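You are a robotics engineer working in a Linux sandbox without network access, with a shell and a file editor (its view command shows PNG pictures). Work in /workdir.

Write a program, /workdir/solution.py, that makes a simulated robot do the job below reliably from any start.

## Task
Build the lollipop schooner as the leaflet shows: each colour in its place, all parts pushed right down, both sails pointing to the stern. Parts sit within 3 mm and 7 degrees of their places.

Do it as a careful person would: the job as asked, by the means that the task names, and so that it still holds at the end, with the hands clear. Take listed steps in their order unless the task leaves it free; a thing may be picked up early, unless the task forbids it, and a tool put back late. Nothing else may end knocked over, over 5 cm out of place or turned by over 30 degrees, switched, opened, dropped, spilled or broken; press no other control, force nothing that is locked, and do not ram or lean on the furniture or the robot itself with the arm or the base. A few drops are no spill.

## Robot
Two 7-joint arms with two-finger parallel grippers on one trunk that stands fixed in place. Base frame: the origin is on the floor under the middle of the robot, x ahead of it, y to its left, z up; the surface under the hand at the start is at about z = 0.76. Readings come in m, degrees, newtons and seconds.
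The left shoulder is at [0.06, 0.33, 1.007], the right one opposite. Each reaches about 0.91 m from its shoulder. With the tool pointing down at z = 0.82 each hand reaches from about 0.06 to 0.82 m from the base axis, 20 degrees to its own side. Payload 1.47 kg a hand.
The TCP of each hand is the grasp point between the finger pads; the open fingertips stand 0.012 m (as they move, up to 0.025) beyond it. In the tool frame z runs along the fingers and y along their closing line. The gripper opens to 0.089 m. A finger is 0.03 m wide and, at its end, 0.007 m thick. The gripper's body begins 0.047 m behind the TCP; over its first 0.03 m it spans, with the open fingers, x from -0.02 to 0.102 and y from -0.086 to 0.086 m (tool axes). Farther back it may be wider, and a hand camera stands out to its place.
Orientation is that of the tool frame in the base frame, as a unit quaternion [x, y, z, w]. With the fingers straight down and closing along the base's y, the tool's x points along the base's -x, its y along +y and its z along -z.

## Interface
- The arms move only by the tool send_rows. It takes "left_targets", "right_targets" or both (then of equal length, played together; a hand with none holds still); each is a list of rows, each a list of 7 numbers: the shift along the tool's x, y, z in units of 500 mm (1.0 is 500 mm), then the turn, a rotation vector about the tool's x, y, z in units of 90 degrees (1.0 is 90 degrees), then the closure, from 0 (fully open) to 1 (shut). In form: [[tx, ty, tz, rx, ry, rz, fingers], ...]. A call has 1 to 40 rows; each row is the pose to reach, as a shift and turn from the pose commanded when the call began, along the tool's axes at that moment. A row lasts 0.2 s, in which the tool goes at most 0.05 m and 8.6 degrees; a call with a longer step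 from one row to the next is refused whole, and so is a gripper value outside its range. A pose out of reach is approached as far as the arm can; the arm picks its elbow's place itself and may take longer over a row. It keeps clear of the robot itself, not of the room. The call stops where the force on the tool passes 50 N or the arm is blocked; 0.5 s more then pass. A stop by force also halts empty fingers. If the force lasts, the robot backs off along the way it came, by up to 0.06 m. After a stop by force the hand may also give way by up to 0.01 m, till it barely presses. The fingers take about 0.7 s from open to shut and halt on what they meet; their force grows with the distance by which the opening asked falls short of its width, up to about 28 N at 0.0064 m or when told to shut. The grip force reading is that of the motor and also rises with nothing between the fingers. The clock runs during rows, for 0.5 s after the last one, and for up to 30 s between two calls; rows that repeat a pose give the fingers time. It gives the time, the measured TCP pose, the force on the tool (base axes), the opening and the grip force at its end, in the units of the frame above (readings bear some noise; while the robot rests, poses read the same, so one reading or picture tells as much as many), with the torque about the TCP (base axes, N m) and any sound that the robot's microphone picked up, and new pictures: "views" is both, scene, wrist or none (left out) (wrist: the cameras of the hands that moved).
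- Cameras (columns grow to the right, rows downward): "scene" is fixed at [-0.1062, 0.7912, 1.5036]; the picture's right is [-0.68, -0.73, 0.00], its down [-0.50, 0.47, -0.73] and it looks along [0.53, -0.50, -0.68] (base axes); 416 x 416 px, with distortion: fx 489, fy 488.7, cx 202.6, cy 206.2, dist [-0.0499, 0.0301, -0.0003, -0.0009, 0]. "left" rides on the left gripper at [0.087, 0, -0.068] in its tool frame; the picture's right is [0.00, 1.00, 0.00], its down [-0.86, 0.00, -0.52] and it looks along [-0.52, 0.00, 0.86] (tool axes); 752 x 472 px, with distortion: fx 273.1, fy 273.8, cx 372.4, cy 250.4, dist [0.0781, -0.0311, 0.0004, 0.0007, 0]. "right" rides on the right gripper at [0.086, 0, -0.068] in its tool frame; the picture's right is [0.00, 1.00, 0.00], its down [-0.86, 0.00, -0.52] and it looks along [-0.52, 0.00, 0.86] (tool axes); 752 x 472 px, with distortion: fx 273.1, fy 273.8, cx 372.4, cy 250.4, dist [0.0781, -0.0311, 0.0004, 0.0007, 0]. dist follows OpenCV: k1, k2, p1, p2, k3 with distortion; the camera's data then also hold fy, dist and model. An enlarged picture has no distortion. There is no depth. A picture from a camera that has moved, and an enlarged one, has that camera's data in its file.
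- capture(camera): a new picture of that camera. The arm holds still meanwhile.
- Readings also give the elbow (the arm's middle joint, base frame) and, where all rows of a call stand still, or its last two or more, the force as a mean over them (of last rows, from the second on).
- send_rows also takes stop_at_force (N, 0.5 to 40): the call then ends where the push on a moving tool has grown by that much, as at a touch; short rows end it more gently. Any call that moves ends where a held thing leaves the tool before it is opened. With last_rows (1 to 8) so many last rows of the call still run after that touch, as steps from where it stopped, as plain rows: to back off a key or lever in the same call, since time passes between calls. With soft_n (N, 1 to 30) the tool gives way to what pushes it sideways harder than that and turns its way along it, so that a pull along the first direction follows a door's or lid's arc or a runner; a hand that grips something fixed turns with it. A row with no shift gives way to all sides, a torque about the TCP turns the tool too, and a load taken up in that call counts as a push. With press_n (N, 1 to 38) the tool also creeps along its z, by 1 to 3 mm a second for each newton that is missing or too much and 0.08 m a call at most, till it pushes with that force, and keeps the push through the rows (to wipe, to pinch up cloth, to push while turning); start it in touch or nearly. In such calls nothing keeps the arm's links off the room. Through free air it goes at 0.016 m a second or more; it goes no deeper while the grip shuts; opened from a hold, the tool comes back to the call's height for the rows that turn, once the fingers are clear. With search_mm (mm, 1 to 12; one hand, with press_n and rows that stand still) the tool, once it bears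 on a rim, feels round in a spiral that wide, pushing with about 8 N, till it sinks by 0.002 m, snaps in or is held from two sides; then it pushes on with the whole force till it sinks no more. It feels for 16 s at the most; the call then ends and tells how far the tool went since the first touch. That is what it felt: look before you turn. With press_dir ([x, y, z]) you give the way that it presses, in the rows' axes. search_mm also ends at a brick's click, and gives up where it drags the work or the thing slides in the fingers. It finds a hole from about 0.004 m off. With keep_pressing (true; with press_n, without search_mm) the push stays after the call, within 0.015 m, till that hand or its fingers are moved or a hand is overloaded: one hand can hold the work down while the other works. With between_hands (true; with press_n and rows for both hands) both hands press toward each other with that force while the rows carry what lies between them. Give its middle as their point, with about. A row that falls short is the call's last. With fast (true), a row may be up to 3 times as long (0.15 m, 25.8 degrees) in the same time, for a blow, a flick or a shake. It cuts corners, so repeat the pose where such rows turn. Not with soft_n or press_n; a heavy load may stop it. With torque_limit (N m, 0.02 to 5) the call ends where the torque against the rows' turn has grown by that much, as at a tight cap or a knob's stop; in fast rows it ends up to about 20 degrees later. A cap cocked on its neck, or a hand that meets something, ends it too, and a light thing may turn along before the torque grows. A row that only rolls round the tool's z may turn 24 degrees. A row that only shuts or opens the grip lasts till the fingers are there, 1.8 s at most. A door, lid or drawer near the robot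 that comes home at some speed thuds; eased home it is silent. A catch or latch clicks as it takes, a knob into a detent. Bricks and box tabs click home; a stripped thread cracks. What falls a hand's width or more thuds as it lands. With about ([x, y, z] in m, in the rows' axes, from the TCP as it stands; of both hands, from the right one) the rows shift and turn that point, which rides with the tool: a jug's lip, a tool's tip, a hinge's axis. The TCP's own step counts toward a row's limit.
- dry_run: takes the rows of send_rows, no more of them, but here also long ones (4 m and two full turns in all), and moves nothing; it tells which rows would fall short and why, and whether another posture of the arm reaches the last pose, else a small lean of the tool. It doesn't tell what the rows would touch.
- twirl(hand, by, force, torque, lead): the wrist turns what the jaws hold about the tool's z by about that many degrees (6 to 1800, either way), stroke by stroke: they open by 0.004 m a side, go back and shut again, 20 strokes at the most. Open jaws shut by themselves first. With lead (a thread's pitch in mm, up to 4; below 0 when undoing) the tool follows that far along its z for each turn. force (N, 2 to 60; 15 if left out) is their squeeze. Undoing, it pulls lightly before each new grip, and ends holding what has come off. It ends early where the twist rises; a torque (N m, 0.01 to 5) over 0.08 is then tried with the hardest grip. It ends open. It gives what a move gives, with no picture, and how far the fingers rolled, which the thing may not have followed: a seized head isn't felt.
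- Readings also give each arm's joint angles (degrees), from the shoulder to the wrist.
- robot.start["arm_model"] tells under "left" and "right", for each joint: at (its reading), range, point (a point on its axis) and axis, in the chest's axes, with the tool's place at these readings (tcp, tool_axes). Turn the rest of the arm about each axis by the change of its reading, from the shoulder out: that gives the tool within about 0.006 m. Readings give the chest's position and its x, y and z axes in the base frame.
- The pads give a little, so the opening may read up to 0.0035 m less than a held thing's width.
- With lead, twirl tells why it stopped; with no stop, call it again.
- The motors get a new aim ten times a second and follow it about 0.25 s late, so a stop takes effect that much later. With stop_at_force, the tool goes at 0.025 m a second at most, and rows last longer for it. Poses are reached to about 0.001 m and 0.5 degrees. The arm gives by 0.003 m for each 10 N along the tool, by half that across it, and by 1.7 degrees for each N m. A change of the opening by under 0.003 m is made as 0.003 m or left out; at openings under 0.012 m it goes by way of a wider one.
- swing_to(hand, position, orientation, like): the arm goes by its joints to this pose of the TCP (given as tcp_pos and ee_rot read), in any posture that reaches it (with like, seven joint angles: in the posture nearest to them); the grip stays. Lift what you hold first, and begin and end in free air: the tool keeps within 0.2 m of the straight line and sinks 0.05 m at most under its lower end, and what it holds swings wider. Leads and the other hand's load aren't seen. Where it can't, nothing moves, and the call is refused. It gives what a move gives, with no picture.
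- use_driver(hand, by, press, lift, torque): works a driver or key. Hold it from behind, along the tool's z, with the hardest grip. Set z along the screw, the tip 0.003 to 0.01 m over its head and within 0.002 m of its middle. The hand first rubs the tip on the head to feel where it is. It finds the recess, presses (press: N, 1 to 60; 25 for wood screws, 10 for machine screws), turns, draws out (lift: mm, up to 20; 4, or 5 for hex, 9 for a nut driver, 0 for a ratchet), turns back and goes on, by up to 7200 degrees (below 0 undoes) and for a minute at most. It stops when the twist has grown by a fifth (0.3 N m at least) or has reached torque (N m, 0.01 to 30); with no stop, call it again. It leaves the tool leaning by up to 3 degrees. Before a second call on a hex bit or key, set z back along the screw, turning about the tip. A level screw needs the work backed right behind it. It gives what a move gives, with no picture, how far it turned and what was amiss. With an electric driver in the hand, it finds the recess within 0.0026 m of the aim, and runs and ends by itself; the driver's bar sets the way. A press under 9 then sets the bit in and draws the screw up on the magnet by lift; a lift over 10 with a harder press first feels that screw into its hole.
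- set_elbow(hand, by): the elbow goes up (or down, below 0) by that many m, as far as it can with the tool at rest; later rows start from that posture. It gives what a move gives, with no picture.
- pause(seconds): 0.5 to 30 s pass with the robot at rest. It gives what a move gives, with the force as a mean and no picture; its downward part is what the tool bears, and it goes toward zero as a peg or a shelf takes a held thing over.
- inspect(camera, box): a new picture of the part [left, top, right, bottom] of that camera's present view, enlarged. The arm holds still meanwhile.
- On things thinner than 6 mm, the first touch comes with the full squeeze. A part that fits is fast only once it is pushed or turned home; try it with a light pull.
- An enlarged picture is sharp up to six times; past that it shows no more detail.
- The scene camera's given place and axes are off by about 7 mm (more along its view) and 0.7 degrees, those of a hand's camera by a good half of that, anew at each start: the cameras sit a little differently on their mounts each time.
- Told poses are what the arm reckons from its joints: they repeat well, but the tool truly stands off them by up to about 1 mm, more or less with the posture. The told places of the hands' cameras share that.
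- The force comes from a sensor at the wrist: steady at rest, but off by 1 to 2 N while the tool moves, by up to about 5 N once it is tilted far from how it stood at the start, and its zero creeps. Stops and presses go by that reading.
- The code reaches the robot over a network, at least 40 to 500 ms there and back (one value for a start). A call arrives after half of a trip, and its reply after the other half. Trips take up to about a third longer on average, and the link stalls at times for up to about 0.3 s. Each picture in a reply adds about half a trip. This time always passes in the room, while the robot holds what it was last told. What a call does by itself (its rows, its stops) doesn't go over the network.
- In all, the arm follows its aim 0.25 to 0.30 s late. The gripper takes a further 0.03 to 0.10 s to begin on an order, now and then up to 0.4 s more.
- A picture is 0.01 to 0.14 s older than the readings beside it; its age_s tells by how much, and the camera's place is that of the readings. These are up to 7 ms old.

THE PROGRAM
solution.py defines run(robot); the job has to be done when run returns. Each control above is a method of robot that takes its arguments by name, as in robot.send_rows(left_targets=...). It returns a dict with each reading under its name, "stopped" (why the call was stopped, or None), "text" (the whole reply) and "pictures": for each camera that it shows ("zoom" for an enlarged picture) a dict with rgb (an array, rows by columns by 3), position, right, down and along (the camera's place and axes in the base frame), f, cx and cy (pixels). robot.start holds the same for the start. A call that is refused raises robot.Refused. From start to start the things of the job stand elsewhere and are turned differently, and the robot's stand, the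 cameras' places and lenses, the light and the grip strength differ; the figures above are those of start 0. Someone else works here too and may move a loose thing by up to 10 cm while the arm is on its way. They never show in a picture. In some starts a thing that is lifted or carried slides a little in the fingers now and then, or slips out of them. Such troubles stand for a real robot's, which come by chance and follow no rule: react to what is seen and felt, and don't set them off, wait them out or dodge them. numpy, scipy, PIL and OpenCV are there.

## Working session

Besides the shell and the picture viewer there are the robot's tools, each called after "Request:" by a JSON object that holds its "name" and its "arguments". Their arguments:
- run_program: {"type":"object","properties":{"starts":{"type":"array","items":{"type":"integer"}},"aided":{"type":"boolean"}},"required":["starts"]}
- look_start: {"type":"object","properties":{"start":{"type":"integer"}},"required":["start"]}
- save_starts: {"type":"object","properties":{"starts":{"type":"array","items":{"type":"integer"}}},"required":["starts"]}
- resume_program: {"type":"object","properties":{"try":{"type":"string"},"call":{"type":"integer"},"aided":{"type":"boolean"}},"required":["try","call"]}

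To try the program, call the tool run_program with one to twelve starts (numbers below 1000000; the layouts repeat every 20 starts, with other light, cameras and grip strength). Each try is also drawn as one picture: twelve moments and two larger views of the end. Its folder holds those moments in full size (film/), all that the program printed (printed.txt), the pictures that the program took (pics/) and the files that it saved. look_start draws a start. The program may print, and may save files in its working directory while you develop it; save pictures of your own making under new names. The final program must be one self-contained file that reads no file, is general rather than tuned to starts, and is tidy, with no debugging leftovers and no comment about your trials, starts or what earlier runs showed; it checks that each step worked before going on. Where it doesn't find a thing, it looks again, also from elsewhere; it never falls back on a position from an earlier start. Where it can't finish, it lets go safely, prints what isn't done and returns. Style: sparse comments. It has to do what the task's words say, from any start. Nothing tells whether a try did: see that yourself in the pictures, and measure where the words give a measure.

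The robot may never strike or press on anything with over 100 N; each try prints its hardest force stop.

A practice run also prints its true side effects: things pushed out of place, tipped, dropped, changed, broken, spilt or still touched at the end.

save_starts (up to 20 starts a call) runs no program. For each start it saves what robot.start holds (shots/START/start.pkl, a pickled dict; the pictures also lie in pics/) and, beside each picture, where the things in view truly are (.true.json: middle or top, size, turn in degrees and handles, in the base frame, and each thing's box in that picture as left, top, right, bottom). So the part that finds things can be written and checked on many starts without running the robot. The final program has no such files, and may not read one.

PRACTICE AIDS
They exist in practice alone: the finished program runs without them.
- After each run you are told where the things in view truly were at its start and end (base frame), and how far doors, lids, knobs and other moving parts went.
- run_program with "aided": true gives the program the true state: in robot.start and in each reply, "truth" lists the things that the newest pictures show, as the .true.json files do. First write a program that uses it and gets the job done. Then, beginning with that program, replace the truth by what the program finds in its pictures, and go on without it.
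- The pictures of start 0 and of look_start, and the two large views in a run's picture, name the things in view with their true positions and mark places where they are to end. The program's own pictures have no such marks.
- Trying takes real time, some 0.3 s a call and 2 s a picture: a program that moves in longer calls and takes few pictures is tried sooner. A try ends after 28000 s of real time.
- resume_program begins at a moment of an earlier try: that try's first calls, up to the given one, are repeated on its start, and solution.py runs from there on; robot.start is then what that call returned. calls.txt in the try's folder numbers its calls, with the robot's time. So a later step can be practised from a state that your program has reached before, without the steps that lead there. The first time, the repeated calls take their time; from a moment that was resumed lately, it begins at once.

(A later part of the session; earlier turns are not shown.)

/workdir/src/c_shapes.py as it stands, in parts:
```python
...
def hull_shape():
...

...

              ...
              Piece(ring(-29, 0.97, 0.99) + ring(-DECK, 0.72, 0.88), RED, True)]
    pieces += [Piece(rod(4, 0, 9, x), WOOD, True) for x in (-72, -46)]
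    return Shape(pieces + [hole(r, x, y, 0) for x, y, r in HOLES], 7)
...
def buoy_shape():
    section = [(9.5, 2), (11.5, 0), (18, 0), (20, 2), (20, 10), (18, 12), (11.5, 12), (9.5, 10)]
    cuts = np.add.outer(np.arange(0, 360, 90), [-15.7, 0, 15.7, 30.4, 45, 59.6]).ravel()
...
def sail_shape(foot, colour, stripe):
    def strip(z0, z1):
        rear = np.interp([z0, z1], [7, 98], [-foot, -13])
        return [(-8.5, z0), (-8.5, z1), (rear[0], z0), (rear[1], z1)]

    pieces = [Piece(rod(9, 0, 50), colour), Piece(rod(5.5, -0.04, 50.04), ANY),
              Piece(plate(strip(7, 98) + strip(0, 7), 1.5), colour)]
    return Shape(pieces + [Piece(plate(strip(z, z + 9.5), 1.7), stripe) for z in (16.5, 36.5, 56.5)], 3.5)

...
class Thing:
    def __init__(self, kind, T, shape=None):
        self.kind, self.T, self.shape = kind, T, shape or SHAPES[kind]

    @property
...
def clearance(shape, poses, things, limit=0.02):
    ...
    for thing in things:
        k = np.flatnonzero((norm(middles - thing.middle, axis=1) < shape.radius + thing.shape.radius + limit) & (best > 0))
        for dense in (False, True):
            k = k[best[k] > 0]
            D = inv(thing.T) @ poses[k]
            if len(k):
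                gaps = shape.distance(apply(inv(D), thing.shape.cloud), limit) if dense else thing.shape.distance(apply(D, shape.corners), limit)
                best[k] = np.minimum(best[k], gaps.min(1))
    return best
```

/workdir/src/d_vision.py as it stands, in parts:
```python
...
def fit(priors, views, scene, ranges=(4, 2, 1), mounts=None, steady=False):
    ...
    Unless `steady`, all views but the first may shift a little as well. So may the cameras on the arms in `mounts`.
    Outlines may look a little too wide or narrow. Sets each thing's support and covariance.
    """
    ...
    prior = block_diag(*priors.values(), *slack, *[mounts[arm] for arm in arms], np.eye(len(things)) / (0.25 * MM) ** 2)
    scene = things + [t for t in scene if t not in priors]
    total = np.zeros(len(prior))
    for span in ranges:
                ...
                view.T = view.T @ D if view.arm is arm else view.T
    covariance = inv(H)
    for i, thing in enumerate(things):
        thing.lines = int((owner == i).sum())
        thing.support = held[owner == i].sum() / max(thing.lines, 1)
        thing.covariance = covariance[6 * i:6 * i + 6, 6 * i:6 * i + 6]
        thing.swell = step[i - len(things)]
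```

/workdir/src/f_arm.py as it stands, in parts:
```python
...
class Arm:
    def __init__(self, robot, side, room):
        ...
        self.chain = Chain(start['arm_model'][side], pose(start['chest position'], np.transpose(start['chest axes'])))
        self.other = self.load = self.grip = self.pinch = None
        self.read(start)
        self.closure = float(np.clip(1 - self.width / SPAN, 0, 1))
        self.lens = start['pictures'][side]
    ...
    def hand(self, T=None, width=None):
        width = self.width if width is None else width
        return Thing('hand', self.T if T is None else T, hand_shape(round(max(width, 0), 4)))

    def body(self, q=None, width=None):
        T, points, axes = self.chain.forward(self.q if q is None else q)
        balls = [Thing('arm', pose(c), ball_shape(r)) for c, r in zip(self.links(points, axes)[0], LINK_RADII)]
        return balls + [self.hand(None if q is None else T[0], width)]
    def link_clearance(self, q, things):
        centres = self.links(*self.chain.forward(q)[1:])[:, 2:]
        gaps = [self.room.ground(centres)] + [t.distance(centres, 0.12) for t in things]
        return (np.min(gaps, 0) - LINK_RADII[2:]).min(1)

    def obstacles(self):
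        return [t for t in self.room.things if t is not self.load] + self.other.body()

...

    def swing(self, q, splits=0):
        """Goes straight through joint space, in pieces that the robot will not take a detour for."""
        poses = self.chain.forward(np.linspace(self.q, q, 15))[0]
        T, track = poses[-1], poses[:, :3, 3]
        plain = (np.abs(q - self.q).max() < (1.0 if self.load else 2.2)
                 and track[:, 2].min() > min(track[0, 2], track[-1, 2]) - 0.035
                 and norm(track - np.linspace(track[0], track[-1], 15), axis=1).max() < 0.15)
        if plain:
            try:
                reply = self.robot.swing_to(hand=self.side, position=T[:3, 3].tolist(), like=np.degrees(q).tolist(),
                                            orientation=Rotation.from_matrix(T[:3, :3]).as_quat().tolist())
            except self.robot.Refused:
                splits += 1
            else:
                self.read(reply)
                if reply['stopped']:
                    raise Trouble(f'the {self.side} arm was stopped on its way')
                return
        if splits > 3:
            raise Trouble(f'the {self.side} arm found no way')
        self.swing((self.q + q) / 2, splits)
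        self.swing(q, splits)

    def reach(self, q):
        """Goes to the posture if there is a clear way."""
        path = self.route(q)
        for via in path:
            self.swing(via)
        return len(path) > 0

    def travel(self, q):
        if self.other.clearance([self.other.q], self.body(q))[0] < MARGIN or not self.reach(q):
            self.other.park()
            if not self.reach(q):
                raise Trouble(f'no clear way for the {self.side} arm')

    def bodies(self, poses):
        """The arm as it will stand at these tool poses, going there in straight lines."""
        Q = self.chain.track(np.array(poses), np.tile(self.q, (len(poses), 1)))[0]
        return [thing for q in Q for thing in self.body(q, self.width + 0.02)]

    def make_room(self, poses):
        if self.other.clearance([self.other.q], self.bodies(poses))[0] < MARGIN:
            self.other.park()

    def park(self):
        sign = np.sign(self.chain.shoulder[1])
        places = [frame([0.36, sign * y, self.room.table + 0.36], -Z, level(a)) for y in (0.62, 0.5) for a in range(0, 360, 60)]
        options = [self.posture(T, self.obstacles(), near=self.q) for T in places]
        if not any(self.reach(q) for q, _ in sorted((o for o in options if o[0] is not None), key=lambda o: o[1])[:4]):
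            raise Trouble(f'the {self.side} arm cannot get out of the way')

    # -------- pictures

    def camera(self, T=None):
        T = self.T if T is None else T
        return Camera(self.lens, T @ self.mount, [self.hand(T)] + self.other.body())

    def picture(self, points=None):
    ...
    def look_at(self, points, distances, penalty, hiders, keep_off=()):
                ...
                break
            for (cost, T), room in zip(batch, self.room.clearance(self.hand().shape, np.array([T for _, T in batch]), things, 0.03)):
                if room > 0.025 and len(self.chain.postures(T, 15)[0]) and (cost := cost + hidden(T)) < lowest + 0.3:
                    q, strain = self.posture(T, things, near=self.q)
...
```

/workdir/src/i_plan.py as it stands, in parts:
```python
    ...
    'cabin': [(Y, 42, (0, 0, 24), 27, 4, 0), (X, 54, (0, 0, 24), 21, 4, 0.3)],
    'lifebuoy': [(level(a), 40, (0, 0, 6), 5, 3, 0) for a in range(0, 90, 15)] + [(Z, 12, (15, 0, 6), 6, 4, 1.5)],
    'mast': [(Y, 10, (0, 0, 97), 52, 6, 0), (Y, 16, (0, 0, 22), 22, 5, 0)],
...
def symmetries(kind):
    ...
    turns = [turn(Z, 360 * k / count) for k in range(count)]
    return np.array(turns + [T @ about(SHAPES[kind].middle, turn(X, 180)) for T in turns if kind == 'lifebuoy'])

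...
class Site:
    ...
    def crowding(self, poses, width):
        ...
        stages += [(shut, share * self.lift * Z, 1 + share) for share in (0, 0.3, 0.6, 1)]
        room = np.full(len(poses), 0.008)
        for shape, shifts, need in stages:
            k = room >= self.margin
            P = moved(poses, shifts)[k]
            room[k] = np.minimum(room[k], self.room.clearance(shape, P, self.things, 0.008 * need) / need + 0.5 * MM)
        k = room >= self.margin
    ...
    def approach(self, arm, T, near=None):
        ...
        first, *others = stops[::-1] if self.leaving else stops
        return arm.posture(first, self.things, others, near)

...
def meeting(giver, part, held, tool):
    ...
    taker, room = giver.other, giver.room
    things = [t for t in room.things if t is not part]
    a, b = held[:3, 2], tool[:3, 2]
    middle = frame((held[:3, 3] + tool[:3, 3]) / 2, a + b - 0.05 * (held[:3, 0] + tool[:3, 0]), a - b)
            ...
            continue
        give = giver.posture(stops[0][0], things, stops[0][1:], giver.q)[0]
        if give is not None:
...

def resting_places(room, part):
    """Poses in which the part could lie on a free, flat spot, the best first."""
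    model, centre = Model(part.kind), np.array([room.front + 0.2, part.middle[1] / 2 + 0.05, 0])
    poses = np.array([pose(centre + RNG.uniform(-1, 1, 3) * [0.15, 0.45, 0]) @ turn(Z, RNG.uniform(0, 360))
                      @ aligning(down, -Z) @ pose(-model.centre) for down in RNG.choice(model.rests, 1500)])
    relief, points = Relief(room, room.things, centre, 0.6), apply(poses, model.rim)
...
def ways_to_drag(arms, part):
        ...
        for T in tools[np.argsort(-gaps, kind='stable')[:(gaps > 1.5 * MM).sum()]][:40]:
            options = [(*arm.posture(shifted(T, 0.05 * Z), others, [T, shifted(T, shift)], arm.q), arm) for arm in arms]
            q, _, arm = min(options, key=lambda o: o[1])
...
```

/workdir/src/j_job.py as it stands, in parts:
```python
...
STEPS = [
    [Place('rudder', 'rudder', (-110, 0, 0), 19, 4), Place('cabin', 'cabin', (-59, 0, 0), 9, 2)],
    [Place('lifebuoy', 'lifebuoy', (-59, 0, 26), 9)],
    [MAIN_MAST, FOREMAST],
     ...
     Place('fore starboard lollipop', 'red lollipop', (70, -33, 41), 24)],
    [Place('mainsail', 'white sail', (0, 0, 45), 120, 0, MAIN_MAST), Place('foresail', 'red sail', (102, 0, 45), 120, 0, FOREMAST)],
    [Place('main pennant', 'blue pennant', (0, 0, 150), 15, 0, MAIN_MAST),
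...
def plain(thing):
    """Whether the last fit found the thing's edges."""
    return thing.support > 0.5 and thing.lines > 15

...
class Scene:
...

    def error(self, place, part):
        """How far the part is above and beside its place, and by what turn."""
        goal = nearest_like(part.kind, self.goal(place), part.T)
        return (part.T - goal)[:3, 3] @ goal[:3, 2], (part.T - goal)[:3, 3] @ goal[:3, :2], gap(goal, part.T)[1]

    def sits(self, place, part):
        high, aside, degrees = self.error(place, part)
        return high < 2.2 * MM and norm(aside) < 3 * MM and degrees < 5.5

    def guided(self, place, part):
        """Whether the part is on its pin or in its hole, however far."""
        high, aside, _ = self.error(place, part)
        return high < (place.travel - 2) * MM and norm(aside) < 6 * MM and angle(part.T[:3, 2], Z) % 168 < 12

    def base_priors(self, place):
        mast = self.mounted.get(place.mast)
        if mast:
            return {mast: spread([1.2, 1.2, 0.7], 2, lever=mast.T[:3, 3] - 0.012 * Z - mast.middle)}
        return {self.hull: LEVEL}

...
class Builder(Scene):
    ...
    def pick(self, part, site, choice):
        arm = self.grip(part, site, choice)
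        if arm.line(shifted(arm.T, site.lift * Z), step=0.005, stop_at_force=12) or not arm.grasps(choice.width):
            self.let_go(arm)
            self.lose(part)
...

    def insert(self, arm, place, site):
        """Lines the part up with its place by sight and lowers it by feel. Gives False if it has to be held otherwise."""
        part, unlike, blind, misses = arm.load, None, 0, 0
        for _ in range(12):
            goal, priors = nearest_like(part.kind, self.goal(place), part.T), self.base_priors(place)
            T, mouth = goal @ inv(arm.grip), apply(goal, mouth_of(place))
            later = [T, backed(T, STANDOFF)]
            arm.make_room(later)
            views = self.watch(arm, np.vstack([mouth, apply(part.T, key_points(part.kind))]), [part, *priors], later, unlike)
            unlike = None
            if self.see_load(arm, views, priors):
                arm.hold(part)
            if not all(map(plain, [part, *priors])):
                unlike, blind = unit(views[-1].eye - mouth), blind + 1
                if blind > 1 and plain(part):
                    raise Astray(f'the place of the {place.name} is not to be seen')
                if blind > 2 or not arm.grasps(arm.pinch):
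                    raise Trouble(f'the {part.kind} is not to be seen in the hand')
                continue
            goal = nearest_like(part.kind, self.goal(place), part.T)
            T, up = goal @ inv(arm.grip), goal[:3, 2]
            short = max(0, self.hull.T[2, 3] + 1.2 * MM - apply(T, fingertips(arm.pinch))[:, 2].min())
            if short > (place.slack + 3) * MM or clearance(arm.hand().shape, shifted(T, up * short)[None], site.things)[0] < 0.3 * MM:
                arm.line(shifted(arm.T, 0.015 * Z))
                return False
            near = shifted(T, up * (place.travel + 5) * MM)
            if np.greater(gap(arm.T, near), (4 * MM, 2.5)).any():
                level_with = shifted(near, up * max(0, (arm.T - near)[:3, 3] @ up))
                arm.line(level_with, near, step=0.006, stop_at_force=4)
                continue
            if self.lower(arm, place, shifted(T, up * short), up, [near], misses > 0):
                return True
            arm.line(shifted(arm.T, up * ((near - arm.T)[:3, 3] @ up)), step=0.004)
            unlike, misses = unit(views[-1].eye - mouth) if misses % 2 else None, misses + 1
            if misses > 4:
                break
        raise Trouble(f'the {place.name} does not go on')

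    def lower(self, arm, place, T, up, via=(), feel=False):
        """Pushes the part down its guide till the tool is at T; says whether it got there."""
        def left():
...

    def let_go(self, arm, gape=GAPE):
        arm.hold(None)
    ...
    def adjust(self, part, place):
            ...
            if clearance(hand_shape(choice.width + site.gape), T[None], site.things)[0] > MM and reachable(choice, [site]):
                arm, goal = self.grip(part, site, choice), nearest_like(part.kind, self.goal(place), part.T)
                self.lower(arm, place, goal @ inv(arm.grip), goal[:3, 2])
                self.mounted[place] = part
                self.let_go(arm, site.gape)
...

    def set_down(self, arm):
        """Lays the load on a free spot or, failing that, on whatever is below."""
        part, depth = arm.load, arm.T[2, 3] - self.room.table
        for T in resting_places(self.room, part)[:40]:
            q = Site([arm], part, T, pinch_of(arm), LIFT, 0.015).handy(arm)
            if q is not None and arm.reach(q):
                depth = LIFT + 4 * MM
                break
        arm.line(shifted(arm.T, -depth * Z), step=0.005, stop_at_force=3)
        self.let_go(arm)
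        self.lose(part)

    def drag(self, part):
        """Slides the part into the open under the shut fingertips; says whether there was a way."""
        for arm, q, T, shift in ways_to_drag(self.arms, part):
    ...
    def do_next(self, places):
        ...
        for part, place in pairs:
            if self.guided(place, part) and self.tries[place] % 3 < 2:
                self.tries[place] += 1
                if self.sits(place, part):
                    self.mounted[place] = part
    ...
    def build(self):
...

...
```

```bash
cd /workdir; python3 - <<'E'
import re
def sub(f,a,b,n=1):
    s=open('src/'+f).read(); assert s.count(a)>=1,(f,a); open('src/'+f,'w').write(s.replace(a,b) if n==0 else s.replace(a,b,n))
# shapes
sub('c_shapes.py',"""        rear = np.interp([z0, z1], [7, 98], [-foot, -13])
        return [(-8.5, z0), (-8.5, z1), (rear[0], z0), (rear[1], z1)]""","""        rear = np.interp([z0, z1], [6.5, 98], [-foot, -14.5])
        return [(-9, z0), (-9, z1), (rear[0], z0), (rear[1], z1)]""")
sub('c_shapes.py',"strip(7, 98) + strip(0, 7)","strip(6.5, 98) + strip(1.5, 6.5)")
sub('c_shapes.py',"(16.5, 36.5, 56.5)","(18, 38, 58)")
sub('c_shapes.py',"for x in (-72, -46)","for x in (-70.5, -44.5)")
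sub('c_shapes.py',"""    def __init__(self, kind, T, shape=None):
        self.kind, self.T, self.shape = kind, T, shape or SHAPES[kind]
""","""    \"\"\"A shape at a pose. Gaps to it have to be `berth` times as wide as to other things.\"\"\"

    def __init__(self, kind, T, shape=None, berth=1):
        self.kind, self.T, self.shape, self.berth = kind, T, shape or SHAPES[kind], berth
        self.support = self.lines = 0
""")
sub('c_shapes.py',"""        k = np.flatnonzero((norm(middles - thing.middle, axis=1) < shape.radius + thing.shape.radius + limit) & (best > 0))
        for dense in (False, True):
            k = k[best[k] > 0]
            D = inv(thing.T) @ poses[k]
            if len(k):
                gaps = shape.distance(apply(inv(D), thing.shape.cloud), limit) if dense else thing.shape.distance(apply(D, shape.corners), limit)
                best[k] = np.minimum(best[k], gaps.min(1))
""","""        reach = limit * thing.berth
        k = np.flatnonzero(norm(middles - thing.middle, axis=1) < shape.radius + thing.shape.radius + reach)
        for solid, points in ((thing.shape, shape.corners), (shape, thing.shape.cloud)):
            k = k[best[k] > 0]
            if len(k):
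                D = inv(thing.T) @ poses[k]
                gaps = solid.distance(apply(D if points is shape.corners else inv(D), points), reach)
                best[k] = np.minimum(best[k], gaps.min(1) / thing.berth)
""")
# vision
sub('d_vision.py',"Sets each thing's support and covariance.","Sets each thing's count of search lines and the share that found support.")
sub('d_vision.py',"""    scene = things + [t for t in scene if t not in priors]
    total""","""    for i, thing in enumerate(things if len(views) == 1 else []):
        sight = unit(thing.middle - views[0].eye)
        prior[6 * i:6 * i + 3, 6 * i:6 * i + 3] += np.outer(sight, sight) / (0.2 * MM) ** 2
    scene = things + [t for t in scene if t not in priors]
    total""")
sub('d_vision.py',"    covariance = inv(H)\n","")
sub('d_vision.py',"""        thing.covariance = covariance[6 * i:6 * i + 6, 6 * i:6 * i + 6]
        thing.swell = step[i - len(things)]
""","")
sub('zdev.py'," sw{t.swell*1e3:.2f}","")
# arm
sub('f_arm.py',"        self.other = self.load = self.grip = self.pinch = None\n","        self.other = self.load = self.grip = self.pinch = None\n        self.berth = 3.2\n")
sub('f_arm.py',"hand_shape(round(max(width, 0), 4)))","hand_shape(round(max(width, 0), 4)), self.berth)")
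sub('f_arm.py',"Thing('arm', pose(c), ball_shape(r))","Thing('arm', pose(c), ball_shape(r), self.berth)")
sub('f_arm.py',"""        gaps = [self.room.ground(centres)] + [t.distance(centres, 0.12) for t in things]
        return (np.min(gaps, 0) - LINK_RADII[2:]).min(1)""","""        gaps = [(t.distance(centres, 0.1 + 0.02 * t.berth) - LINK_RADII[2:]) / t.berth for t in things]
        return np.min([self.room.ground(centres) - LINK_RADII[2:], *gaps], (0, 2))""")
s=open('src/f_arm.py').read(); a=s.index("    def swing(self"); b=s.index("    def bodies(self")
s=s[:a]+'''    def swing(self, q, splits=0):
        """Goes straight through joint space, in pieces that the robot takes no detour for; says whether it got there."""
        poses = self.chain.forward(np.linspace(self.q, q, 15))[0]
        T, track = poses[-1], poses[:, :3, 3]
        if (np.abs(q - self.q).max() > (1.0 if self.load else 2.2) or track[:, 2].min() < min(track[0, 2], track[-1, 2]) - 0.035
                or norm(track - np.linspace(track[0], track[-1], 15), axis=1).max() > 0.15):
            return self.swing((self.q + q) / 2, splits) and self.swing(q, splits)
        try:
            reply = self.robot.swing_to(hand=self.side, position=T[:3, 3].tolist(), like=np.degrees(q).tolist(),
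                                        orientation=Rotation.from_matrix(T[:3, :3]).as_quat().tolist())
        except self.robot.Refused:
            if splits < 2:
                return self.swing((self.q + q) / 2, splits + 1) and self.swing(q, splits + 1)
            self.line(*poses[2::2], step=0.005, stop_at_force=8)
            return np.less(gap(self.T, T), (0.01, 3)).all() and np.abs(q - self.q).max() < 0.4
        self.read(reply)
        if reply['stopped']:
            raise Trouble(f'the {self.side} arm was stopped on its way')
        return True

    def reach(self, q):
        """Goes to the posture if there is a clear way. Where the robot balks, the other arm gets a wider berth."""
        path = self.route(q)
        if all(self.swing(via) for via in path):
            return len(path) > 0
        self.other.berth = min(self.other.berth + 0.4, 5)
        return False

    def travel(self, q):
        """Goes to the posture, with the other arm out of the way if need be."""
        ahead = self.body(q)
        if self.other.clearance([self.other.q], ahead)[0] > MARGIN and self.reach(q):
            return
        for via in (q, (self.q + q) / 2):
            ahead += self.body(via)
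            self.other.park(ahead)
            if self.reach(q):
                return
        raise Trouble(f'no clear way for the {self.side} arm')

'''+s[b:]
a=s.index("    def make_room(self"); b=s.index("    # -------- pictures")
s=s[:a]+'''    def make_room(self, poses):
        ahead = self.bodies(poses)
        if self.other.clearance([self.other.q], ahead)[0] < MARGIN:
            self.other.park(ahead)

    def park(self, keep_off=()):
        """Goes to its own side, high over the table."""
        sign, things = np.sign(self.chain.shoulder[1]), self.obstacles() + list(keep_off)
        for places in (((0.36, 0.62, 0.36), (0.36, 0.5, 0.36)), ((0.25, 0.76, 0.4), (0.34, 0.62, 0.5), (0.36, 0.3, 0.46))):
            poses = [frame([x, sign * y, self.room.table + z], -Z, level(a)) for x, y, z in places for a in range(0, 360, 60)]
            options = [self.posture(T, things, near=self.q) for T in poses]
            options = [o for o in options if o[0] is not None and self.clearance([o[0]], things)[0] > 1.3 * MARGIN]
            if any(self.reach(q) for q, _ in sorted(options, key=lambda o: o[1])[:3]):
                return True
        return False

'''+s[b:]
s=s.replace("""np.array([T for _, T in batch]), things, 0.03)):
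                if room > 0.025 and""","""np.array([T for _, T in batch]), things)):
                if room > 0.018 and""")
open('src/f_arm.py','w').write(s)
E
grep -n 'swell\|covariance' src/[a-y]_*.py; cat src/h_search.py | sed -n 1,60p | cut -c1-150
```

```text
src/d_vision.py:211:            swell = np.outer(outward * view.f[0] / depth, np.eye(len(things))[i])
src/d_vision.py:212:            rows.append((np.hstack([J.reshape(len(J), -1), swell]), offsets, merits, np.full(len(J), reach), np.full(len(J), i)))


# ---------------------------------------------------------------- finding parts

KEY_COLOURS = {'rudder': RED, 'cabin': BROWN, 'lifebuoy': RED, 'mast': BROWN, 'red lollipop': RED, 'teal lollipop': TEAL,
               'white sail': WHITE, 'red sail': RED, 'blue pennant': BLUE, 'yellow pennant': YELLOW}
MATCH = 2.8
WAYS = np.array([level(137.5 * k, np.degrees(np.arcsin(k / 75 - 0.993))) for k in range(150)])


class Evidence:
    """What a view says for or against each colour, over and above the things known so far."""

    def __init__(self, view, room, things, corners):
        self.view = view
        uv, depth = view.project(corners)
        low, high = np.clip([uv.min(0), uv.max(0)], [[0, 0], [8, 8]], [view.size - 9, view.size - 1])
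        step = max(1.0, 0.5 * MM * view.f[0] / max(depth.mean(), 0.05))
        self.shape = ((high - low)[::-1] / step / 2).astype(int).clip(2) * 2
        self.per_mm = view.f[0] * MM / max(depth.mean(), 0.05) / step
        uv = low + step * np.indices(self.shape)[::-1].transpose(1, 2, 0)
        self.K = np.vstack([np.column_stack([np.diag(view.f), view.centre - low]) / step + 0.5 * np.outer([1, 1], Z), Z])
        rgb = sample(cv2.GaussianBlur(view.rgb, (0, 0), 0.4 * step), uv)
        self.chance, self.glare = COLOURS[view.cells(rgb)], rgb.min(2) > 215
        self.rays = view.rays(uv[::2, ::2] + step / 2)
        self.far = (room.table - view.eye[2]) / np.minimum(self.rays[:, 2], -1e-3)
        spot = view.eye + self.rays * self.far[:, None]
        self.colour = np.where((room.depth(spot) > -0.004) | (spot[:, 0] < room.front), ANY, CLOTH)
        self.add(list(things) + view.hands)

    def add(self, things):
        def spread_out(values):
            return values.reshape(self.shape // 2).repeat(2, 0).repeat(2, 1)

        for thing in things:
            thing.cast(self.view.eye, self.rays, self.far, self.colour)
        self.depth = spread_out(self.far * (self.rays @ self.view.T[:3, 2])).astype(np.float32)
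        colour = spread_out(self.colour)
        self.expected = np.where(colour == ANY, 0.4, np.take_along_axis(self.chance, colour[..., None], 2)[..., 0])

    def maps(self, colours, blur, size):
        """Evidence for each colour; patches wider than `size` don't count."""
        maps, window = [], np.ones((int(size / MM * self.per_mm) | 1,) * 2, np.uint8)
        for colour in colours:
            chance = np.ascontiguousarray(self.chance[..., colour])
            wide = cv2.morphologyEx(cv2.blur(cv2.dilate(chance, None), (5, 5)), cv2.MORPH_OPEN, window)
            ratio = (0.03 + 0.95 * chance) / (0.06 + 0.95 * np.maximum(self.expected, wide))
            maps.append(cv2.GaussianBlur(np.log(np.maximum(ratio, 0.7 * self.glare)), (0, 0), blur * self.per_mm))
        return np.array(maps, np.float32)

    def read(self, maps, layers, poses, points):
        """The maps' values at the points under each pose, and whether they are seen."""
        M = (self.K @ (inv(self.view.T) @ poses)[:, :3]).astype(np.float32)
        x, y, z = (M[:, :, :3] @ points.T.astype(np.float32) + M[:, :, 3:]).transpose(1, 0, 2)
        z = np.maximum(z, 0.01)
        x, y = x / z, y / z
        seen = (x >= 0) & (y >= 0) & (x < self.shape[1]) & (y < self.shape[0])
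        pixel = (y.astype(np.int32) * self.shape[1] + x.astype(np.int32)) * seen
        seen &= z < self.depth.ravel()[pixel] + 2 * MM
        return maps.ravel()[pixel + layers * self.depth.size] * seen, seen
```

```bash
cd /workdir; cat > /tmp/sub.py <<'E'
def sub(f,a,b,n=1):
    s=open('/workdir/src/'+f).read(); assert s.count(a)>=1,(f,a); open('/workdir/src/'+f,'w').write(s.replace(a,b) if n==0 else s.replace(a,b,n))
def between(f,a,b,new):
    s=open('/workdir/src/'+f).read(); i=s.index(a); j=s.index(b,i+1) if b else len(s); open('/workdir/src/'+f,'w').write(s[:i]+new+s[j:])
E
cp /tmp/sub.py src/sub.py; python3 - <<'E'
exec(open('/workdir/src/sub.py').read())
sub('f_arm.py',"""        if (np.abs(q - self.q).max() > (1.0 if self.load else 2.2) or track[:, 2].min() < min(track[0, 2], track[-1, 2]) - 0.035
                or norm(track - np.linspace(track[0], track[-1], 15), axis=1).max() > 0.15):
            return self.swing((self.q + q) / 2, splits) and self.swing(q, splits)
""","""        sag, bow = min(track[0, 2], track[-1, 2]) - track[:, 2].min(), norm(track - np.linspace(track[0], track[-1], 15), axis=1).max()
        if splits < 4 and (np.abs(q - self.q).max() > (1.0 if self.load else 2.2) or sag > 0.035 or bow > 0.15):
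            return self.swing((self.q + q) / 2, splits + 1) and self.swing(q, splits + 1)
""")
sub('f_arm.py',"""            if splits < 2:
                return self.swing((self.q + q) / 2, splits + 1) and self.swing(q, splits + 1)
            self.line""","""            if splits < 4:
                return self.swing((self.q + q) / 2, splits + 2) and self.swing(q, splits + 2)
            self.line""")
sub('c_shapes.py',"section = [(9.5, 2), (11.5, 0), (18, 0), (20, 2), (20, 10), (18, 12), (11.5, 12), (9.5, 10)]","section = [(9.5, -4), (11.5, -6), (18, -6), (20, -4), (20, 4), (18, 6), (11.5, 6), (9.5, 4)]")
sub('i_plan.py',"[(level(a), 40, (0, 0, 6), 5, 3, 0) for a in range(0, 90, 15)] + [(Z, 12, (15, 0, 6), 6, 4, 1.5)]","[(level(a), 40, (0, 0, 0), 5, 3, 0) for a in range(0, 90, 15)] + [(Z, 12, (15, 0, 0), 6, 4, 1.5)]")
sub('i_plan.py',"T @ about(SHAPES[kind].middle, turn(X, 180))","T @ turn(X, 180)")
sub('i_plan.py','''def resting_places(room, part):
    """Poses in which the part could lie on a free, flat spot, the best first."""''','''def resting_places(room, part, downs):
    """Poses in which the part touches a free, flat spot with one of its directions `downs` down, the best first."""''')
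sub('i_plan.py',"RNG.choice(model.rests, 1500)","RNG.choice(downs, 1500)")
f='j_job.py'
sub(f,"(-59, 0, 0)","(-57.5, 0, 0)"); sub(f,"(-59, 0, 26)","(-57.5, 0, 32)"); sub(f,", 0, 45), 120",", 0, 45.5), 120",0)
sub(f,"box((-14, 14), (-14, 14), (8,))","box((-14, 14), (-14, 14), (2,))")
sub(f,'''    """Whether the last fit found the thing's edges."""
    return thing.support > 0.5 and thing.lines > 15''','''    """Whether the last fit found the thing's edges; those of the white sail vanish before white paper."""
    return thing.support > (0.38 if thing.kind == 'white sail' else 0.5) and thing.lines > 15''')
between(f,"    def error(self","    def base_priors",'''    def error(self, place, part):
        """How far the part is above and beside its place, and by how many degrees it is turned and leans."""
        goal = self.goal(place)
        like, foot = nearest_like(part.kind, goal, part.T), -41 * MM * Z * ('lollipop' in part.kind)
        offset, D = (apply(part.T, foot) - apply(goal, foot)) @ goal[:3, :3], inv(like) @ part.T
        return offset[2], norm(offset[:2]), abs(np.degrees(rotvec(D[:3, :3])[2])), angle(D[:3, 2], Z)

    def sits(self, place, part, leeway=1.0):
        return np.less(self.error(place, part), leeway * np.array([2.6 * MM, 3 * MM, 3.5, 7])).all()

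    def guided(self, place, part):
        """Whether the part is on its pin or in its hole, however far."""
        high, aside, _, lean = self.error(place, part)
        return high < (place.travel - 2) * MM and aside < 6 * MM and lean < 12

    def covered(self, place):
        return any(p.at[:2] == place.at[:2] and p.at[2] > place.at[2] for p in self.mounted)

''')
between(f,"    def insert(self","    def let_go",'''    def insert(self, arm, place, site):
        """Lines the part up with its place by sight and lowers it by feel. Gives False if it has to be held otherwise."""
        part, unlike, blind, shifts, misses = arm.load, None, 0, 0, 0
        while misses < 4:
            goal, priors = nearest_like(part.kind, self.goal(place), part.T), self.base_priors(place)
            T, mouth = goal @ inv(arm.grip), apply(self.goal(place), mouth_of(place))
            later = [T, backed(T, STANDOFF)]
            arm.make_room(later)
            views = self.watch(arm, np.vstack([mouth, apply(part.T, key_points(part.kind))]), [part, *priors], later, unlike)
            unlike = None
            if self.see_load(arm, views, priors):
                arm.hold(part)
            if not all(map(plain, [part, *priors])):
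                unlike, blind = unit(views[-1].eye - mouth), blind + 1
                if blind > 1 and plain(part):
                    raise Astray(f'the place of the {place.name} is not to be seen')
                if blind > 2 or not arm.grasps(arm.pinch):
                    raise Trouble(f'the {part.kind} is not to be seen in the hand')
                continue
            T, up = nearest_like(part.kind, self.goal(place), part.T) @ inv(arm.grip), self.goal(place)[:3, 2]
            short = max(0, self.hull.T[2, 3] + 1.2 * MM - apply(T, fingertips(arm.pinch))[:, 2].min())
            if short > (place.slack + 3) * MM or clearance(arm.hand().shape, shifted(T, up * short)[None], site.things)[0] < 0.3 * MM:
                arm.line(shifted(arm.T, 0.015 * Z))
                return False
            near = shifted(T, up * (place.travel + 5) * MM)
            if shifts < 3 and np.greater(gap(arm.T, near), (4 * MM, 2.5)).any():
                level_with = shifted(near, up * max(0, (arm.T - near)[:3, 3] @ up))
                arm.line(level_with, near, step=0.006, stop_at_force=4)
                shifts += 1
                continue
            if self.lower(arm, place, shifted(T, up * short), short, [near]):
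                return True
            arm.line(shifted(arm.T, up * ((near - arm.T)[:3, 3] @ up)), step=0.004)
            unlike, shifts, misses = unit(views[-1].eye - mouth) if misses % 2 else None, 1, misses + 1
        raise Trouble(f'the {place.name} does not go on')

    def lower(self, arm, place, T, short=0, via=()):
        """Pushes the part down its guide till the tool is at T, `short` of home; says whether it got there."""
        def left():
            return (arm.T - T)[:3, 3] @ up

        gentle, up = arm.pinch == BALL, self.goal(place)[:3, 2]
        arm.line(*via, shifted(T, -2 * MM * up), step=0.004, stop_at_force=3 if gentle else 4)
        entered = left() + short < (place.travel - 4) * MM
        if not entered and not gentle and left() + short < (place.travel + 3) * MM:
            arm.rows([arm.T] * 3, press_n=8, search_mm=4, press_dir=(-up @ arm.T[:3, :3]).tolist())
            entered = True
        if entered and left() > 1 * MM:
            arm.line(shifted(arm.T, -up * (left() + 2 * MM)), step=0.003, stop_at_force=5 if gentle else 9, soft_n=3)
        return left() < 2.5 * MM and arm.grasps(arm.pinch)

''')
sub(f,"""                arm, goal = self.grip(part, site, choice), nearest_like(part.kind, self.goal(place), part.T)
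                self.lower(arm, place, goal @ inv(arm.grip), goal[:3, 2])
""","""                arm = self.grip(part, site, choice)
                self.lower(arm, place, nearest_like(part.kind, self.goal(place), part.T) @ inv(arm.grip))
""")
between(f,"    def set_down(self","    def drag(self",'''    def set_down(self, arm):
        """Lays the load on a free spot, as flat as the grip allows, or else on whatever is below."""
        part, depth = arm.load, arm.T[2, 3] - self.room.table
        rests, fingers = np.array(Model(part.kind).rests), arm.grip[2, :3]
        for T in (T for lean in (0, 0.4, 1, 3) for T in resting_places(self.room, part, unit(rests + lean * fingers))[:25]):
            q = Site([arm], part, T, pinch_of(arm), LIFT, 0.012).handy(arm)
            if q is not None and arm.reach(q):
                depth = LIFT + 4 * MM
                break
        arm.line(shifted(arm.T, -depth * Z), step=0.005, stop_at_force=3)
        self.let_go(arm)
        self.lose(part)

''')
sub(f,"""            if self.guided(place, part) and self.tries[place] % 3 < 2:
                self.tries[place] += 1
                if self.sits(place, part):
                    self.mounted[place] = part
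                if place in self.mounted or self.adjust(part, place):
                    return None
""","""            if self.guided(place, part):
                self.tries[place] += 1
                if not self.sits(place, part) and self.tries[place] < 3 and self.adjust(part, place):
                    return None
                if self.sits(place, part, 1.5) or self.covered(place):
                    self.mounted[place] = part
                    return None
""")
sub(f,"""            if not (plain(part) and self.sits(place, part)):
                doubtful.append(place)""","""            hidden = self.covered(place) and not place.mast
            if not (hidden or self.tries[place] > 2 or (plain(part) and self.sits(place, part))):
                doubtful.append(place)""")
sub(f,"undone = [place.name for place in PLACES if place not in self.mounted]","undone = [place.name for place in PLACES if place not in self.mounted or not self.sits(place, self.mounted[place], 1.5)]")
sub('zdev.py',"""x=f"high {e[0]*1e3:.1f} aside {e[1]*1e3} {e[2]:.1f}deg\"""","""x=f"high {e[0]*1e3:.1f} aside {e[1]*1e3:.1f} twist {e[2]:.1f} lean {e[3]:.1f}\"""")
sub('zdev.py',"let_go verify","let_go mount verify")
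sub('zdev.py',"def run(robot):","""class Cap(BaseException): pass
_attempt=Builder.attempt
def attempt(s,*a):
    if s.tries['trouble']>=DEV.get('cap',5) or time.time()-DEV['t0']>2600: log('CAP'); dump(); raise Cap()
    return _attempt(s,*a)
Builder.attempt=attempt
def run(robot):""")
sub('zdev.py',"    except BaseException:","    except Cap: print('CAP')\n    except BaseException:")
sub('plan0.py',"[Thing(k,P) for k,P,_ in","[Thing(k,P@pose([0,0,0.006*(k=='lifebuoy')])) for k,P,_ in")
E
cat > src/dry.py <<'E'
# whole job with true poses and no pictures: routes, arm-to-arm gaps
exec(open('/workdir/src/st.py').read())
EV=[]
def fit(priors,*a,**k):
    for t in priors: t.support,t.lines=0.8,200
class V0: pass
def picture(s,points=None):
    v=V0(); v.eye=s.camera().eye; return v
Arm.picture=picture
def shut(s,w): s.open(w); return True
Arm.shut=shut; Arm.grasps=lambda s,w:True
def locate(s,p): s.missing.remove(p); s.room.things.append(p)
Builder.locate=locate
_sw=Mock.swing_to
def swing_to(s,hand,position,orientation,like):
    a=s.B.arms[hand=='right']; body=[Thing(t.kind,t.T,t.shape) for t in a.other.body()]; Q=np.linspace(a.q,np.radians(like),12)[1:]
    g=min(clearance(a.hand().shape,a.chain.forward(Q)[0],body,0.04).min(),min((t.distance(a.links(*a.chain.forward(Q)[1:])[:,2:],0.2)-LINK_RADII[2:]).min() for t in body))
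    if g<0.028: EV.append(f'gap{g*1e3:.0f}@{sys._getframe(3).f_code.co_name[:4]}')
    return _sw(s,hand,position,orientation,like)
Mock.swing_to=swing_to
_watch=Scene.watch
def watch(s,arm,*a,**k):
    v=_watch(s,arm,*a,**k)
    if len(v)<2: EV.append('1v:'+a[1][0].kind[:3]+a[1][0].kind.split()[-1][0]+('' if arm.load else '*'))
    return v
Scene.watch=watch
def note(n):
    f=getattr(Builder,n)
    def g(s,*a,**k): EV.append(n.upper()); return f(s,*a,**k)
    setattr(Builder,n,g)
for n_ in ('pass_on','set_down','adjust'): note(n_)
_drag=Builder.drag
def drag(s,p):
    for arm,q,T,shift in ways_to_drag(s.arms,p):
        EV.append('DRAG'); arm.open(3*MM); arm.travel(q); p.T=shifted(p.T,shift); return True
    return False
Builder.drag=drag
if __name__=='__main__':
  for n in map(int,sys.argv[1:]):
    B=scene(n); r=B.arms[0].robot; r.B=B; EV.clear(); t0=time.time()
    for a in B.arms: a.open(NARROW); a.line(shifted(a.T,Z*(0.76+0.38-a.T[2,3])),step=0.045)
    for k in range(22):
        try:
            if B.work(): break
        except Trouble as e:
            EV.append(f'[{e}]'); pickle.dump((n,[(t.kind,t.T) for t in B.room.things],[(a.q,a.T,a.width,a.grip,a.pinch,a.load and B.room.things.index(a.load)) for a in B.arms]),open(f'/tmp/dry{n}_{k}.pkl','wb'))
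    print(n,len(B.mounted),'calls',r.n,'sim',round(r.t),'cpu',round(time.time()-t0),' '.join(EV),flush=True)
E
cat > dr.sh <<'E'
export OMP_NUM_THREADS=1 OPENBLAS_NUM_THREADS=1; cd /workdir
python3 src/dry.py $1 > /tmp/dr1.txt 2>&1 & python3 src/dry.py $2 > /tmp/dr2.txt 2>&1; wait; cat /tmp/dr1.txt /tmp/dr2.txt | cut -c1-420
E
sed -i "s/^if __name__=='__main__':\$/if __name__=='__main__':/" src/plan0.py; time bash dr.sh "34 20" "32 21"
```

```text
Traceback (most recent call last):
  File "/workdir/src/dry.py", line 41, in <module>
    for a in B.arms: a.open(NARROW); a.line(shifted(a.T,Z*(0.76+0.38-a.T[2,3])),step=0.045)
                     ~~~~~~^^^^^^^^
  File "/workdir/src/f_arm.py", line 161, in open
    if self.rows([self.T]):
       ~~~~~~~~~^^^^^^^^^^
  File "/workdir/src/f_arm.py", line 138, in rows
    self.read(reply, None if reply['stopped'] or 'press_n' in options else poses[-1])
    ~~~~~~~~~^^^^^^^^^^^^^^^^^^^^^^^^^^^^^^^^^^^^^^^^^^^^^^^^^^^^^^^^^^^^^^^^^^^^^^^^
  File "/workdir/src/f_arm.py", line 29, in read
    self.force, self.squeeze = np.array(reply[self.side + '_ft_force']), reply[self.side + '_finger_force']
                                                                         ~~~~~^^^^^^^^^^^^^^^^^^^^^^^^^^^^^
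KeyError: 'left_finger_force'
Traceback (most recent call last):
  File "/workdir/src/dry.py", line 41, in <module>
    for a in B.arms: a.open(NARROW); a.line(shifted(a.T,Z*(0.76+0.38-a.T[2,3])),step=0.045)
                     ~~~~~~^^^^^^^^
  File "/workdir/src/f_arm.py", line 161, in open
    if self.rows([self.T]):
       ~~~~~~~~~^^^^^^^^^^
  File "/workdir/src/f_arm.py", line 138, in rows
    self.read(reply, None if reply['stopped'] or 'press_n' in options else poses[-1])
    ~~~~~~~~~^^^^^^^^^^^^^^^^^^^^^^^^^^^^^^^^^^^^^^^^^^^^^^^^^^^^^^^^^^^^^^^^^^^^^^^^
  File "/workdir/src/f_arm.py", line 29, in read
    self.force, self.squeeze = np.array(reply[self.side + '_ft_force']), reply[self.side + '_finger_force']
                                                                         ~~~~~^^^^^^^^^^^^^^^^^^^^^^^^^^^^^
KeyError: 'left_finger_force'
real	0m3.367s
user	0m5.822s
sys	0m0.475s
```

```bash
cd /workdir; sed -i "s/k+'_ft_force':\[0,0,0\]/k+'_ft_force':[0,0,0],k+'_finger_force':5/" src/mock.py; time bash dr.sh "34 20" "32 21"
```

```text
34 5 calls 328 sim 552 cpu 266 1v:cabc 1v:cabc 1v:cabc* [no clear way for the right arm] SET_DOWN [no clear way for the right arm] SET_DOWN [no clear way for the right arm] SET_DOWN [no clear way for the right arm] SET_DOWN [no clear way for the right arm] SET_DOWN [no clear way for the right arm] SET_DOWN [no clear way for the right arm] SET_DOWN [no clear way for the right arm] SET_DOWN [no clear way for the right 
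20 13 calls 262 sim 445 cpu 79 1v:rudr 1v:rudr PASS_ON
32 13 calls 320 sim 527 cpu 158 PASS_ON gap24@reac 1v:cabc 1v:cabc 1v:cabc* [no clear way for the left arm] SET_DOWN [no clear way for the left arm] SET_DOWN
21 5 calls 335 sim 562 cpu 306 PASS_ON 1v:rudr [no clear way for the right arm] SET_DOWN [no clear way for the right arm] SET_DOWN [no clear way for the right arm] SET_DOWN [no clear way for the right arm] SET_DOWN [no clear way for the right arm] SET_DOWN [no clear way for the right arm] SET_DOWN [no clear way for the right arm] SET_DOWN [no clear way for the right arm] SET_DOWN [no clear way for the right arm] SET_
real	7m48.230s
user	13m28.608s
sys	0m1.467s
```

```bash
cd /workdir; export OMP_NUM_THREADS=1 OPENBLAS_NUM_THREADS=1; ls /tmp/dry*.pkl | head -40 | tr '\n' ' '; cat > /tmp/t.py <<'E'
exec(open('/workdir/src/dry.py').read().split("if __name__=='__main__':\n  for n")[0])
def ld(f):
    n,th,arms=pickle.load(open(f,'rb')); B=scene(n); B.room.things=[Thing(*t) for t in th]; B.hull=B.room.things[0]; B.boards=B.room.things[1:3]; B.arms[0].robot.B=B
    for a,(q,T,w,g,p,l) in zip(B.arms,arms): a.q,a.T,a.width,a.grip,a.pinch=q,T,w,g,p; a.load=B.room.things[l] if l else None; a.robot.q[a.side]=q; a.closure=1-w/SPAN
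    for p in PLACES:
        for t in B.loose():
            if t.kind==p.kind and B.sits(p,t): B.mounted[p]=t
    return B
for f in sys.argv[1:]:
    B=ld(f); a=[a for a in B.arms if a.load][0]; part=a.load; place=[p for p in PLACES if p.kind==part.kind and p not in B.mounted][0]
    site=B.place_site(place,part,[a],pinch_of(a),MM); q=site.handy(a); th=a.obstacles()
    print(f,place.name,a.side,'q0',np.degrees(a.q).round(),'q1',np.degrees(q).round(),'other',a.other.T[:3,3]*1e3)
    for qq in (a.q,q):
        T=a.chain.forward(qq)[0]; print('  tcp',T[0,:3,3]*1e3,'z',T[0,:3,2],'hand',B.room.clearance(a.hand().shape,T,th)*1e3,'load',B.room.clearance(part.shape,T@a.grip,th)*1e3,'links',a.link_clearance([qq],th)*1e3,a.link_clearance([qq],a.other.body())*1e3,'front',B.room.front)
    print('  line',(a.clearance(np.linspace(a.q,q,25),th)*1e3).round())
    for k in range(3): t0=time.time(); print('  route',len(a.route(q)),round(time.time()-t0,1))
E
python3 /tmp/t.py $(ls /tmp/dry34_* | head -1) $(ls /tmp/dry21_*.pkl | head -1) $(ls /tmp/dry32_* | head -1)
```

```text
/tmp/dry21_10.pkl /tmp/dry21_11.pkl /tmp/dry21_12.pkl /tmp/dry21_13.pkl /tmp/dry21_14.pkl /tmp/dry21_15.pkl /tmp/dry21_16.pkl /tmp/dry21_17.pkl /tmp/dry21_18.pkl /tmp/dry21_19.pkl /tmp/dry21_20.pkl /tmp/dry21_21.pkl /tmp/dry21_5.pkl /tmp/dry21_6.pkl /tmp/dry21_7.pkl /tmp/dry21_8.pkl /tmp/dry21_9.pkl /tmp/dry32_8.pkl /tmp/dry32_9.pkl /tmp/dry34_10.pkl /tmp/dry34_11.pkl /tmp/dry34_12.pkl /tmp/dry34_13.pkl /tmp/dry34_14.pkl /tmp/dry34_15.pkl /tmp/dry34_16.pkl /tmp/dry34_17.pkl /tmp/dry34_18.pkl /tmp/dry34_19.pkl /tmp/dry34_20.pkl /tmp/dry34_21.pkl /tmp/dry34_5.pkl /tmp/dry34_6.pkl /tmp/dry34_7.pkl /tmp/dry34_8.pkl /tmp/dry34_9.pkl /tmp/dry34_10.pkl aft port lollipop right q0 [ 37.  30. -18. 103.  37.  35. 137.] q1 [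 82.  48.  -4.  73. -58.  79. 120.] other [ 360.   500.1 1120. ]
  tcp [636.9 -73.  846.7] z [ 0.2  0.3 -0.9] hand [20.] load [20.] links [23.1] [23.1] front 0.30000000000000004
  tcp [367.8 251.3 895.2] z [ 0.8 -0.3 -0.5] hand [0.7] load [17.9] links [-4.2] [-4.2] front 0.30000000000000004
  line [ 20.  20.   3.   0.   4.   0.   0.   0.   1.   0.   0.   0.   0.   0.  -1. -10. -10.  -1.   0.   0.   0.   0.   0.   3.  -4.]
  route 0 3.1
  route 0 2.7
  route 0 2.8
/tmp/dry21_10.pkl aft port lollipop right q0 [ 46.  52.  -3.  58.   3.  73. -30.] q1 [ 84.  49.  -3.  81. -70.  89. 105.] other [ 359.9  500.1 1120. ]
  tcp [535.6 145.  843.8] z [-0.1 -0.  -1. ] hand [20.] load [20.] links [23.1] [23.1] front 0.30000000000000004
  tcp [367.4 211.3 895.1] z [ 0.9 -0.3 -0.2] hand [5.1] load [18.] links [-10.9] [-10.9] front 0.30000000000000004
  line [ 20.  20.  20.  20.  17.   5.   3.  -7. -15. -19. -20. -16.  -9.   0.   0.   0.   0.   0.   0.   0.   0.  -2.  -6. -10. -11.]
  route 0 2.7
  route 0 1.9
  route 0 2.6
/tmp/dry32_8.pkl fore starboard lollipop left q0 [ 66.  43. -15.  78.  38.  56. 123.] q1 [  3.  41.  78. 126. -87. 105. 145.] other [345.6  22.9 880.2]
  tcp [ 385.3 -271.   859.4] z [-0.2 -0.3 -0.9] hand [18.1] load [20.] links [14.9] [14.9] front 0.276
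  tcp [382.9  -0.4 895. ] z [ 0.8  0.4 -0.5] hand [0.] load [7.5] links [-21.9] [-21.9] front 0.276
  line [ 15.  11.   5.   0. -15. -39. -57. -65. -56. -57. -61. -63. -62. -59. -55. -48. -39. -22. -20. -22. -22. -22. -22. -22. -22.]
  route 0 1.9
  route 0 2.3
  route 0 1.7
```

```bash
cd /workdir; export OMP_NUM_THREADS=1 OPENBLAS_NUM_THREADS=1; python3 - <<'E'
exec(open('/workdir/src/sub.py').read())
sub('f_arm.py',"        self.berth = 3.2\n","""        self.berth = 3.2
        self.foot = Thing('stand', pose(self.chain.shoulder), Shape([Piece(rod(100, -300, 0, sides=12), ANY, True)], 60))
        self.realm = Thing('stand', self.foot.T, Shape([Piece(rod(120, -300, 330, sides=12), ANY, True)], 60))
""")
sub('f_arm.py',"if t is not self.load] + self.other.body()","if t is not self.load] + self.other.body() + [self.foot, self.other.foot]")
sub('i_plan.py',"""        room = np.full(len(poses), 0.008)
""","""        room, things = np.full(len(poses), 0.008), self.things + [self.arms[0].realm, self.arms[0].other.realm]
""")
sub('i_plan.py',"self.room.clearance(shape, P, self.things, 0.008 * need)","self.room.clearance(shape, P, things, 0.008 * need)")
sub('i_plan.py',"return arm.posture(first, self.things, others, near)","return arm.posture(first, self.things + [arm.foot, arm.other.realm], others, near)")
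sub('i_plan.py',"    things = [t for t in room.things if t is not part]\n    a, b =","    things = [t for t in room.things if t is not part] + [giver.foot, taker.foot]\n    a, b =")
sub('i_plan.py',"give = giver.posture(stops[0][0], things,","give = giver.posture(stops[0][0], things + [taker.realm],")
sub('i_plan.py',"arm.posture(shifted(T, 0.05 * Z), others,","arm.posture(shifted(T, 0.05 * Z), others + [arm.foot, arm.other.realm],")
sub('dry.py',"    for k in range(22):\n","    for k in range(22):\n        if sum(e[0]=='[' for e in EV)>2: break\n")
E
rm /tmp/dry*.pkl; python3 - <<'E'
exec(open('/workdir/src/st.py').read())
a=Builder(Mock(20)).arms[0]; print(a.chain.forward(np.zeros(7))[1][0]*1e3)
E
time bash dr.sh "34 22" "32 21"
```

```text
[[  60.1  330.  1007.1]
 [  60.1  330.  1007.1]
 [  60.1  330.  1300.1]
 [ 112.6  330.  1300.1]
 [  35.1  329.9 1642.6]
 [  35.1  329.9 1642.6]
 [ -40.9  330.  1739.5]]
34 13 calls 256 sim 434 cpu 79 1v:cabc 1v:cabc 1v:cabc* PASS_ON
22 13 calls 268 sim 451 cpu 81 PASS_ON PASS_ON DRAG
32 13 calls 295 sim 489 cpu 127 PASS_ON gap24@reac 1v:cabc 1v:cabc 1v:cabc* [no clear way for the left arm] SET_DOWN
21 13 calls 273 sim 451 cpu 92 PASS_ON 1v:cabc PASS_ON
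real	3m43.788s
user	6m24.808s
sys	0m0.780s
```

```bash
cd /workdir; export OMP_NUM_THREADS=1 OPENBLAS_NUM_THREADS=1; cp /tmp/t.py src/why.py; python3 src/why.py /tmp/dry32_*; cat > /tmp/t2.py <<'E'
exec(open('/workdir/src/dry.py').read().split("if __name__=='__main__':\n  for n")[0])
_la=Arm.look_at
def look_at(s,points,distances,penalty,hiders,keep_off=()):
    log=[]; _p=s.posture; _r=s.reach
    def posture(T,things,**k):
        r=_p(T,things,**k); log.append('P' if r[0] is not None else 'p'); return r
    def reach(q): r=_r(q); log.append('R' if r else 'r'); return r
    s.posture=posture; s.reach=reach
    r=_la(s,points,distances,penalty,hiders,keep_off); del s.posture,s.reach
    print(s.side,r,''.join(log)[-100:],'other q',np.degrees(s.other.q).round(),s.other.T[:3,3]*1e3,s.other.T[:3,0]); return r
Arm.look_at=look_at
for n in (34,32):
    B=scene(n); r=B.arms[0].robot; r.B=B
    for a in B.arms: a.open(NARROW); a.line(shifted(a.T,Z*(0.76+0.38-a.T[2,3])),step=0.045)
    B.work(); B.work()
E
python3 /tmp/t2.py
```

```text
/tmp/dry32_8.pkl fore starboard lollipop left q0 [ 66.  43. -15.  78.  38.  56. 123.] q1 [123.  64. -74. 103.   4.  76. 105.] other [345.6  22.9 880.2]
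  tcp [ 385.3 -271.   859.4] z [-0.2 -0.3 -0.9] hand [18.1] load [20.] links [14.9] [14.9] front 0.276
  tcp [390.2  -8.8 895. ] z [ 0.5  0.7 -0.5] hand [0.] load [8.5] links [-21.9] [-21.9] front 0.276
  line [ 15.  12.  10.   0.   0.   0.   0.  -6. -12. -17. -21. -24. -25. -26. -26. -24. -21. -16. -11. -14. -15. -17. -19. -21. -22.]
  route 0 1.3
  route 0 1.8
  route 0 1.6
left True PPPPPPPR other q [46. 43. -1. 67.  9. 83. 30.] [467.4 120.5 886.6] [ 0.9  0.2 -0.3]
left True  other q [46. 44. -1. 69.  9. 80. 30.] [467.5 120.4 864.4] [ 0.9  0.2 -0.3]
left True  other q [45. 46. -2. 60.  9. 86. 30.] [481.4 123.5 891.5] [ 0.9  0.2 -0.3]
left False Pr other q [ 54.  37.  -2.  82.   1.  61. -50.] [438.9 174.2 866.5] [-0.2  1.   0. ]
left False Pr other q [ 54.  38.  -2.  83.   1.  60. -50.] [439.  174.1 853.5] [-0.2  1.  -0. ]
left False pPPrr other q [ 54.  35.  -2.  80.   1.  65. -50.] [439.  174.1 892.5] [-0.2  1.  -0. ]
left True PPPPPPPPPPPR other q [ 52.  29.  -1.  96.  13.  45. 135.] [443.  181.2 887.3] [-0.  -1.  -0.3]
left True  other q [ 51.  30.  -1.  97.  14.  42. 134.] [443.2 181.2 865.3] [-0.  -1.  -0.3]
left True  other q [ 51.  26.  -1.  98.  14.  44. 134.] [442.5 167.  892.5] [-0.  -1.  -0.3]
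left False pPr other q [ 52.  42.   3.  71. -10.  80. -30.] [441.2 137.6 870.1] [ 0.   1.  -0.3]
left False Pr other q [ 52.  43.   3.  72. -10.  78. -30.] [441.1 137.7 857.1] [ 0.   1.  -0.3]
left False PpPPPpPpppprrrr other q [ 53.  45.   3.  63. -10.  86. -30.] [441.8 151.9 894.3] [ 0.   1.  -0.3]
```

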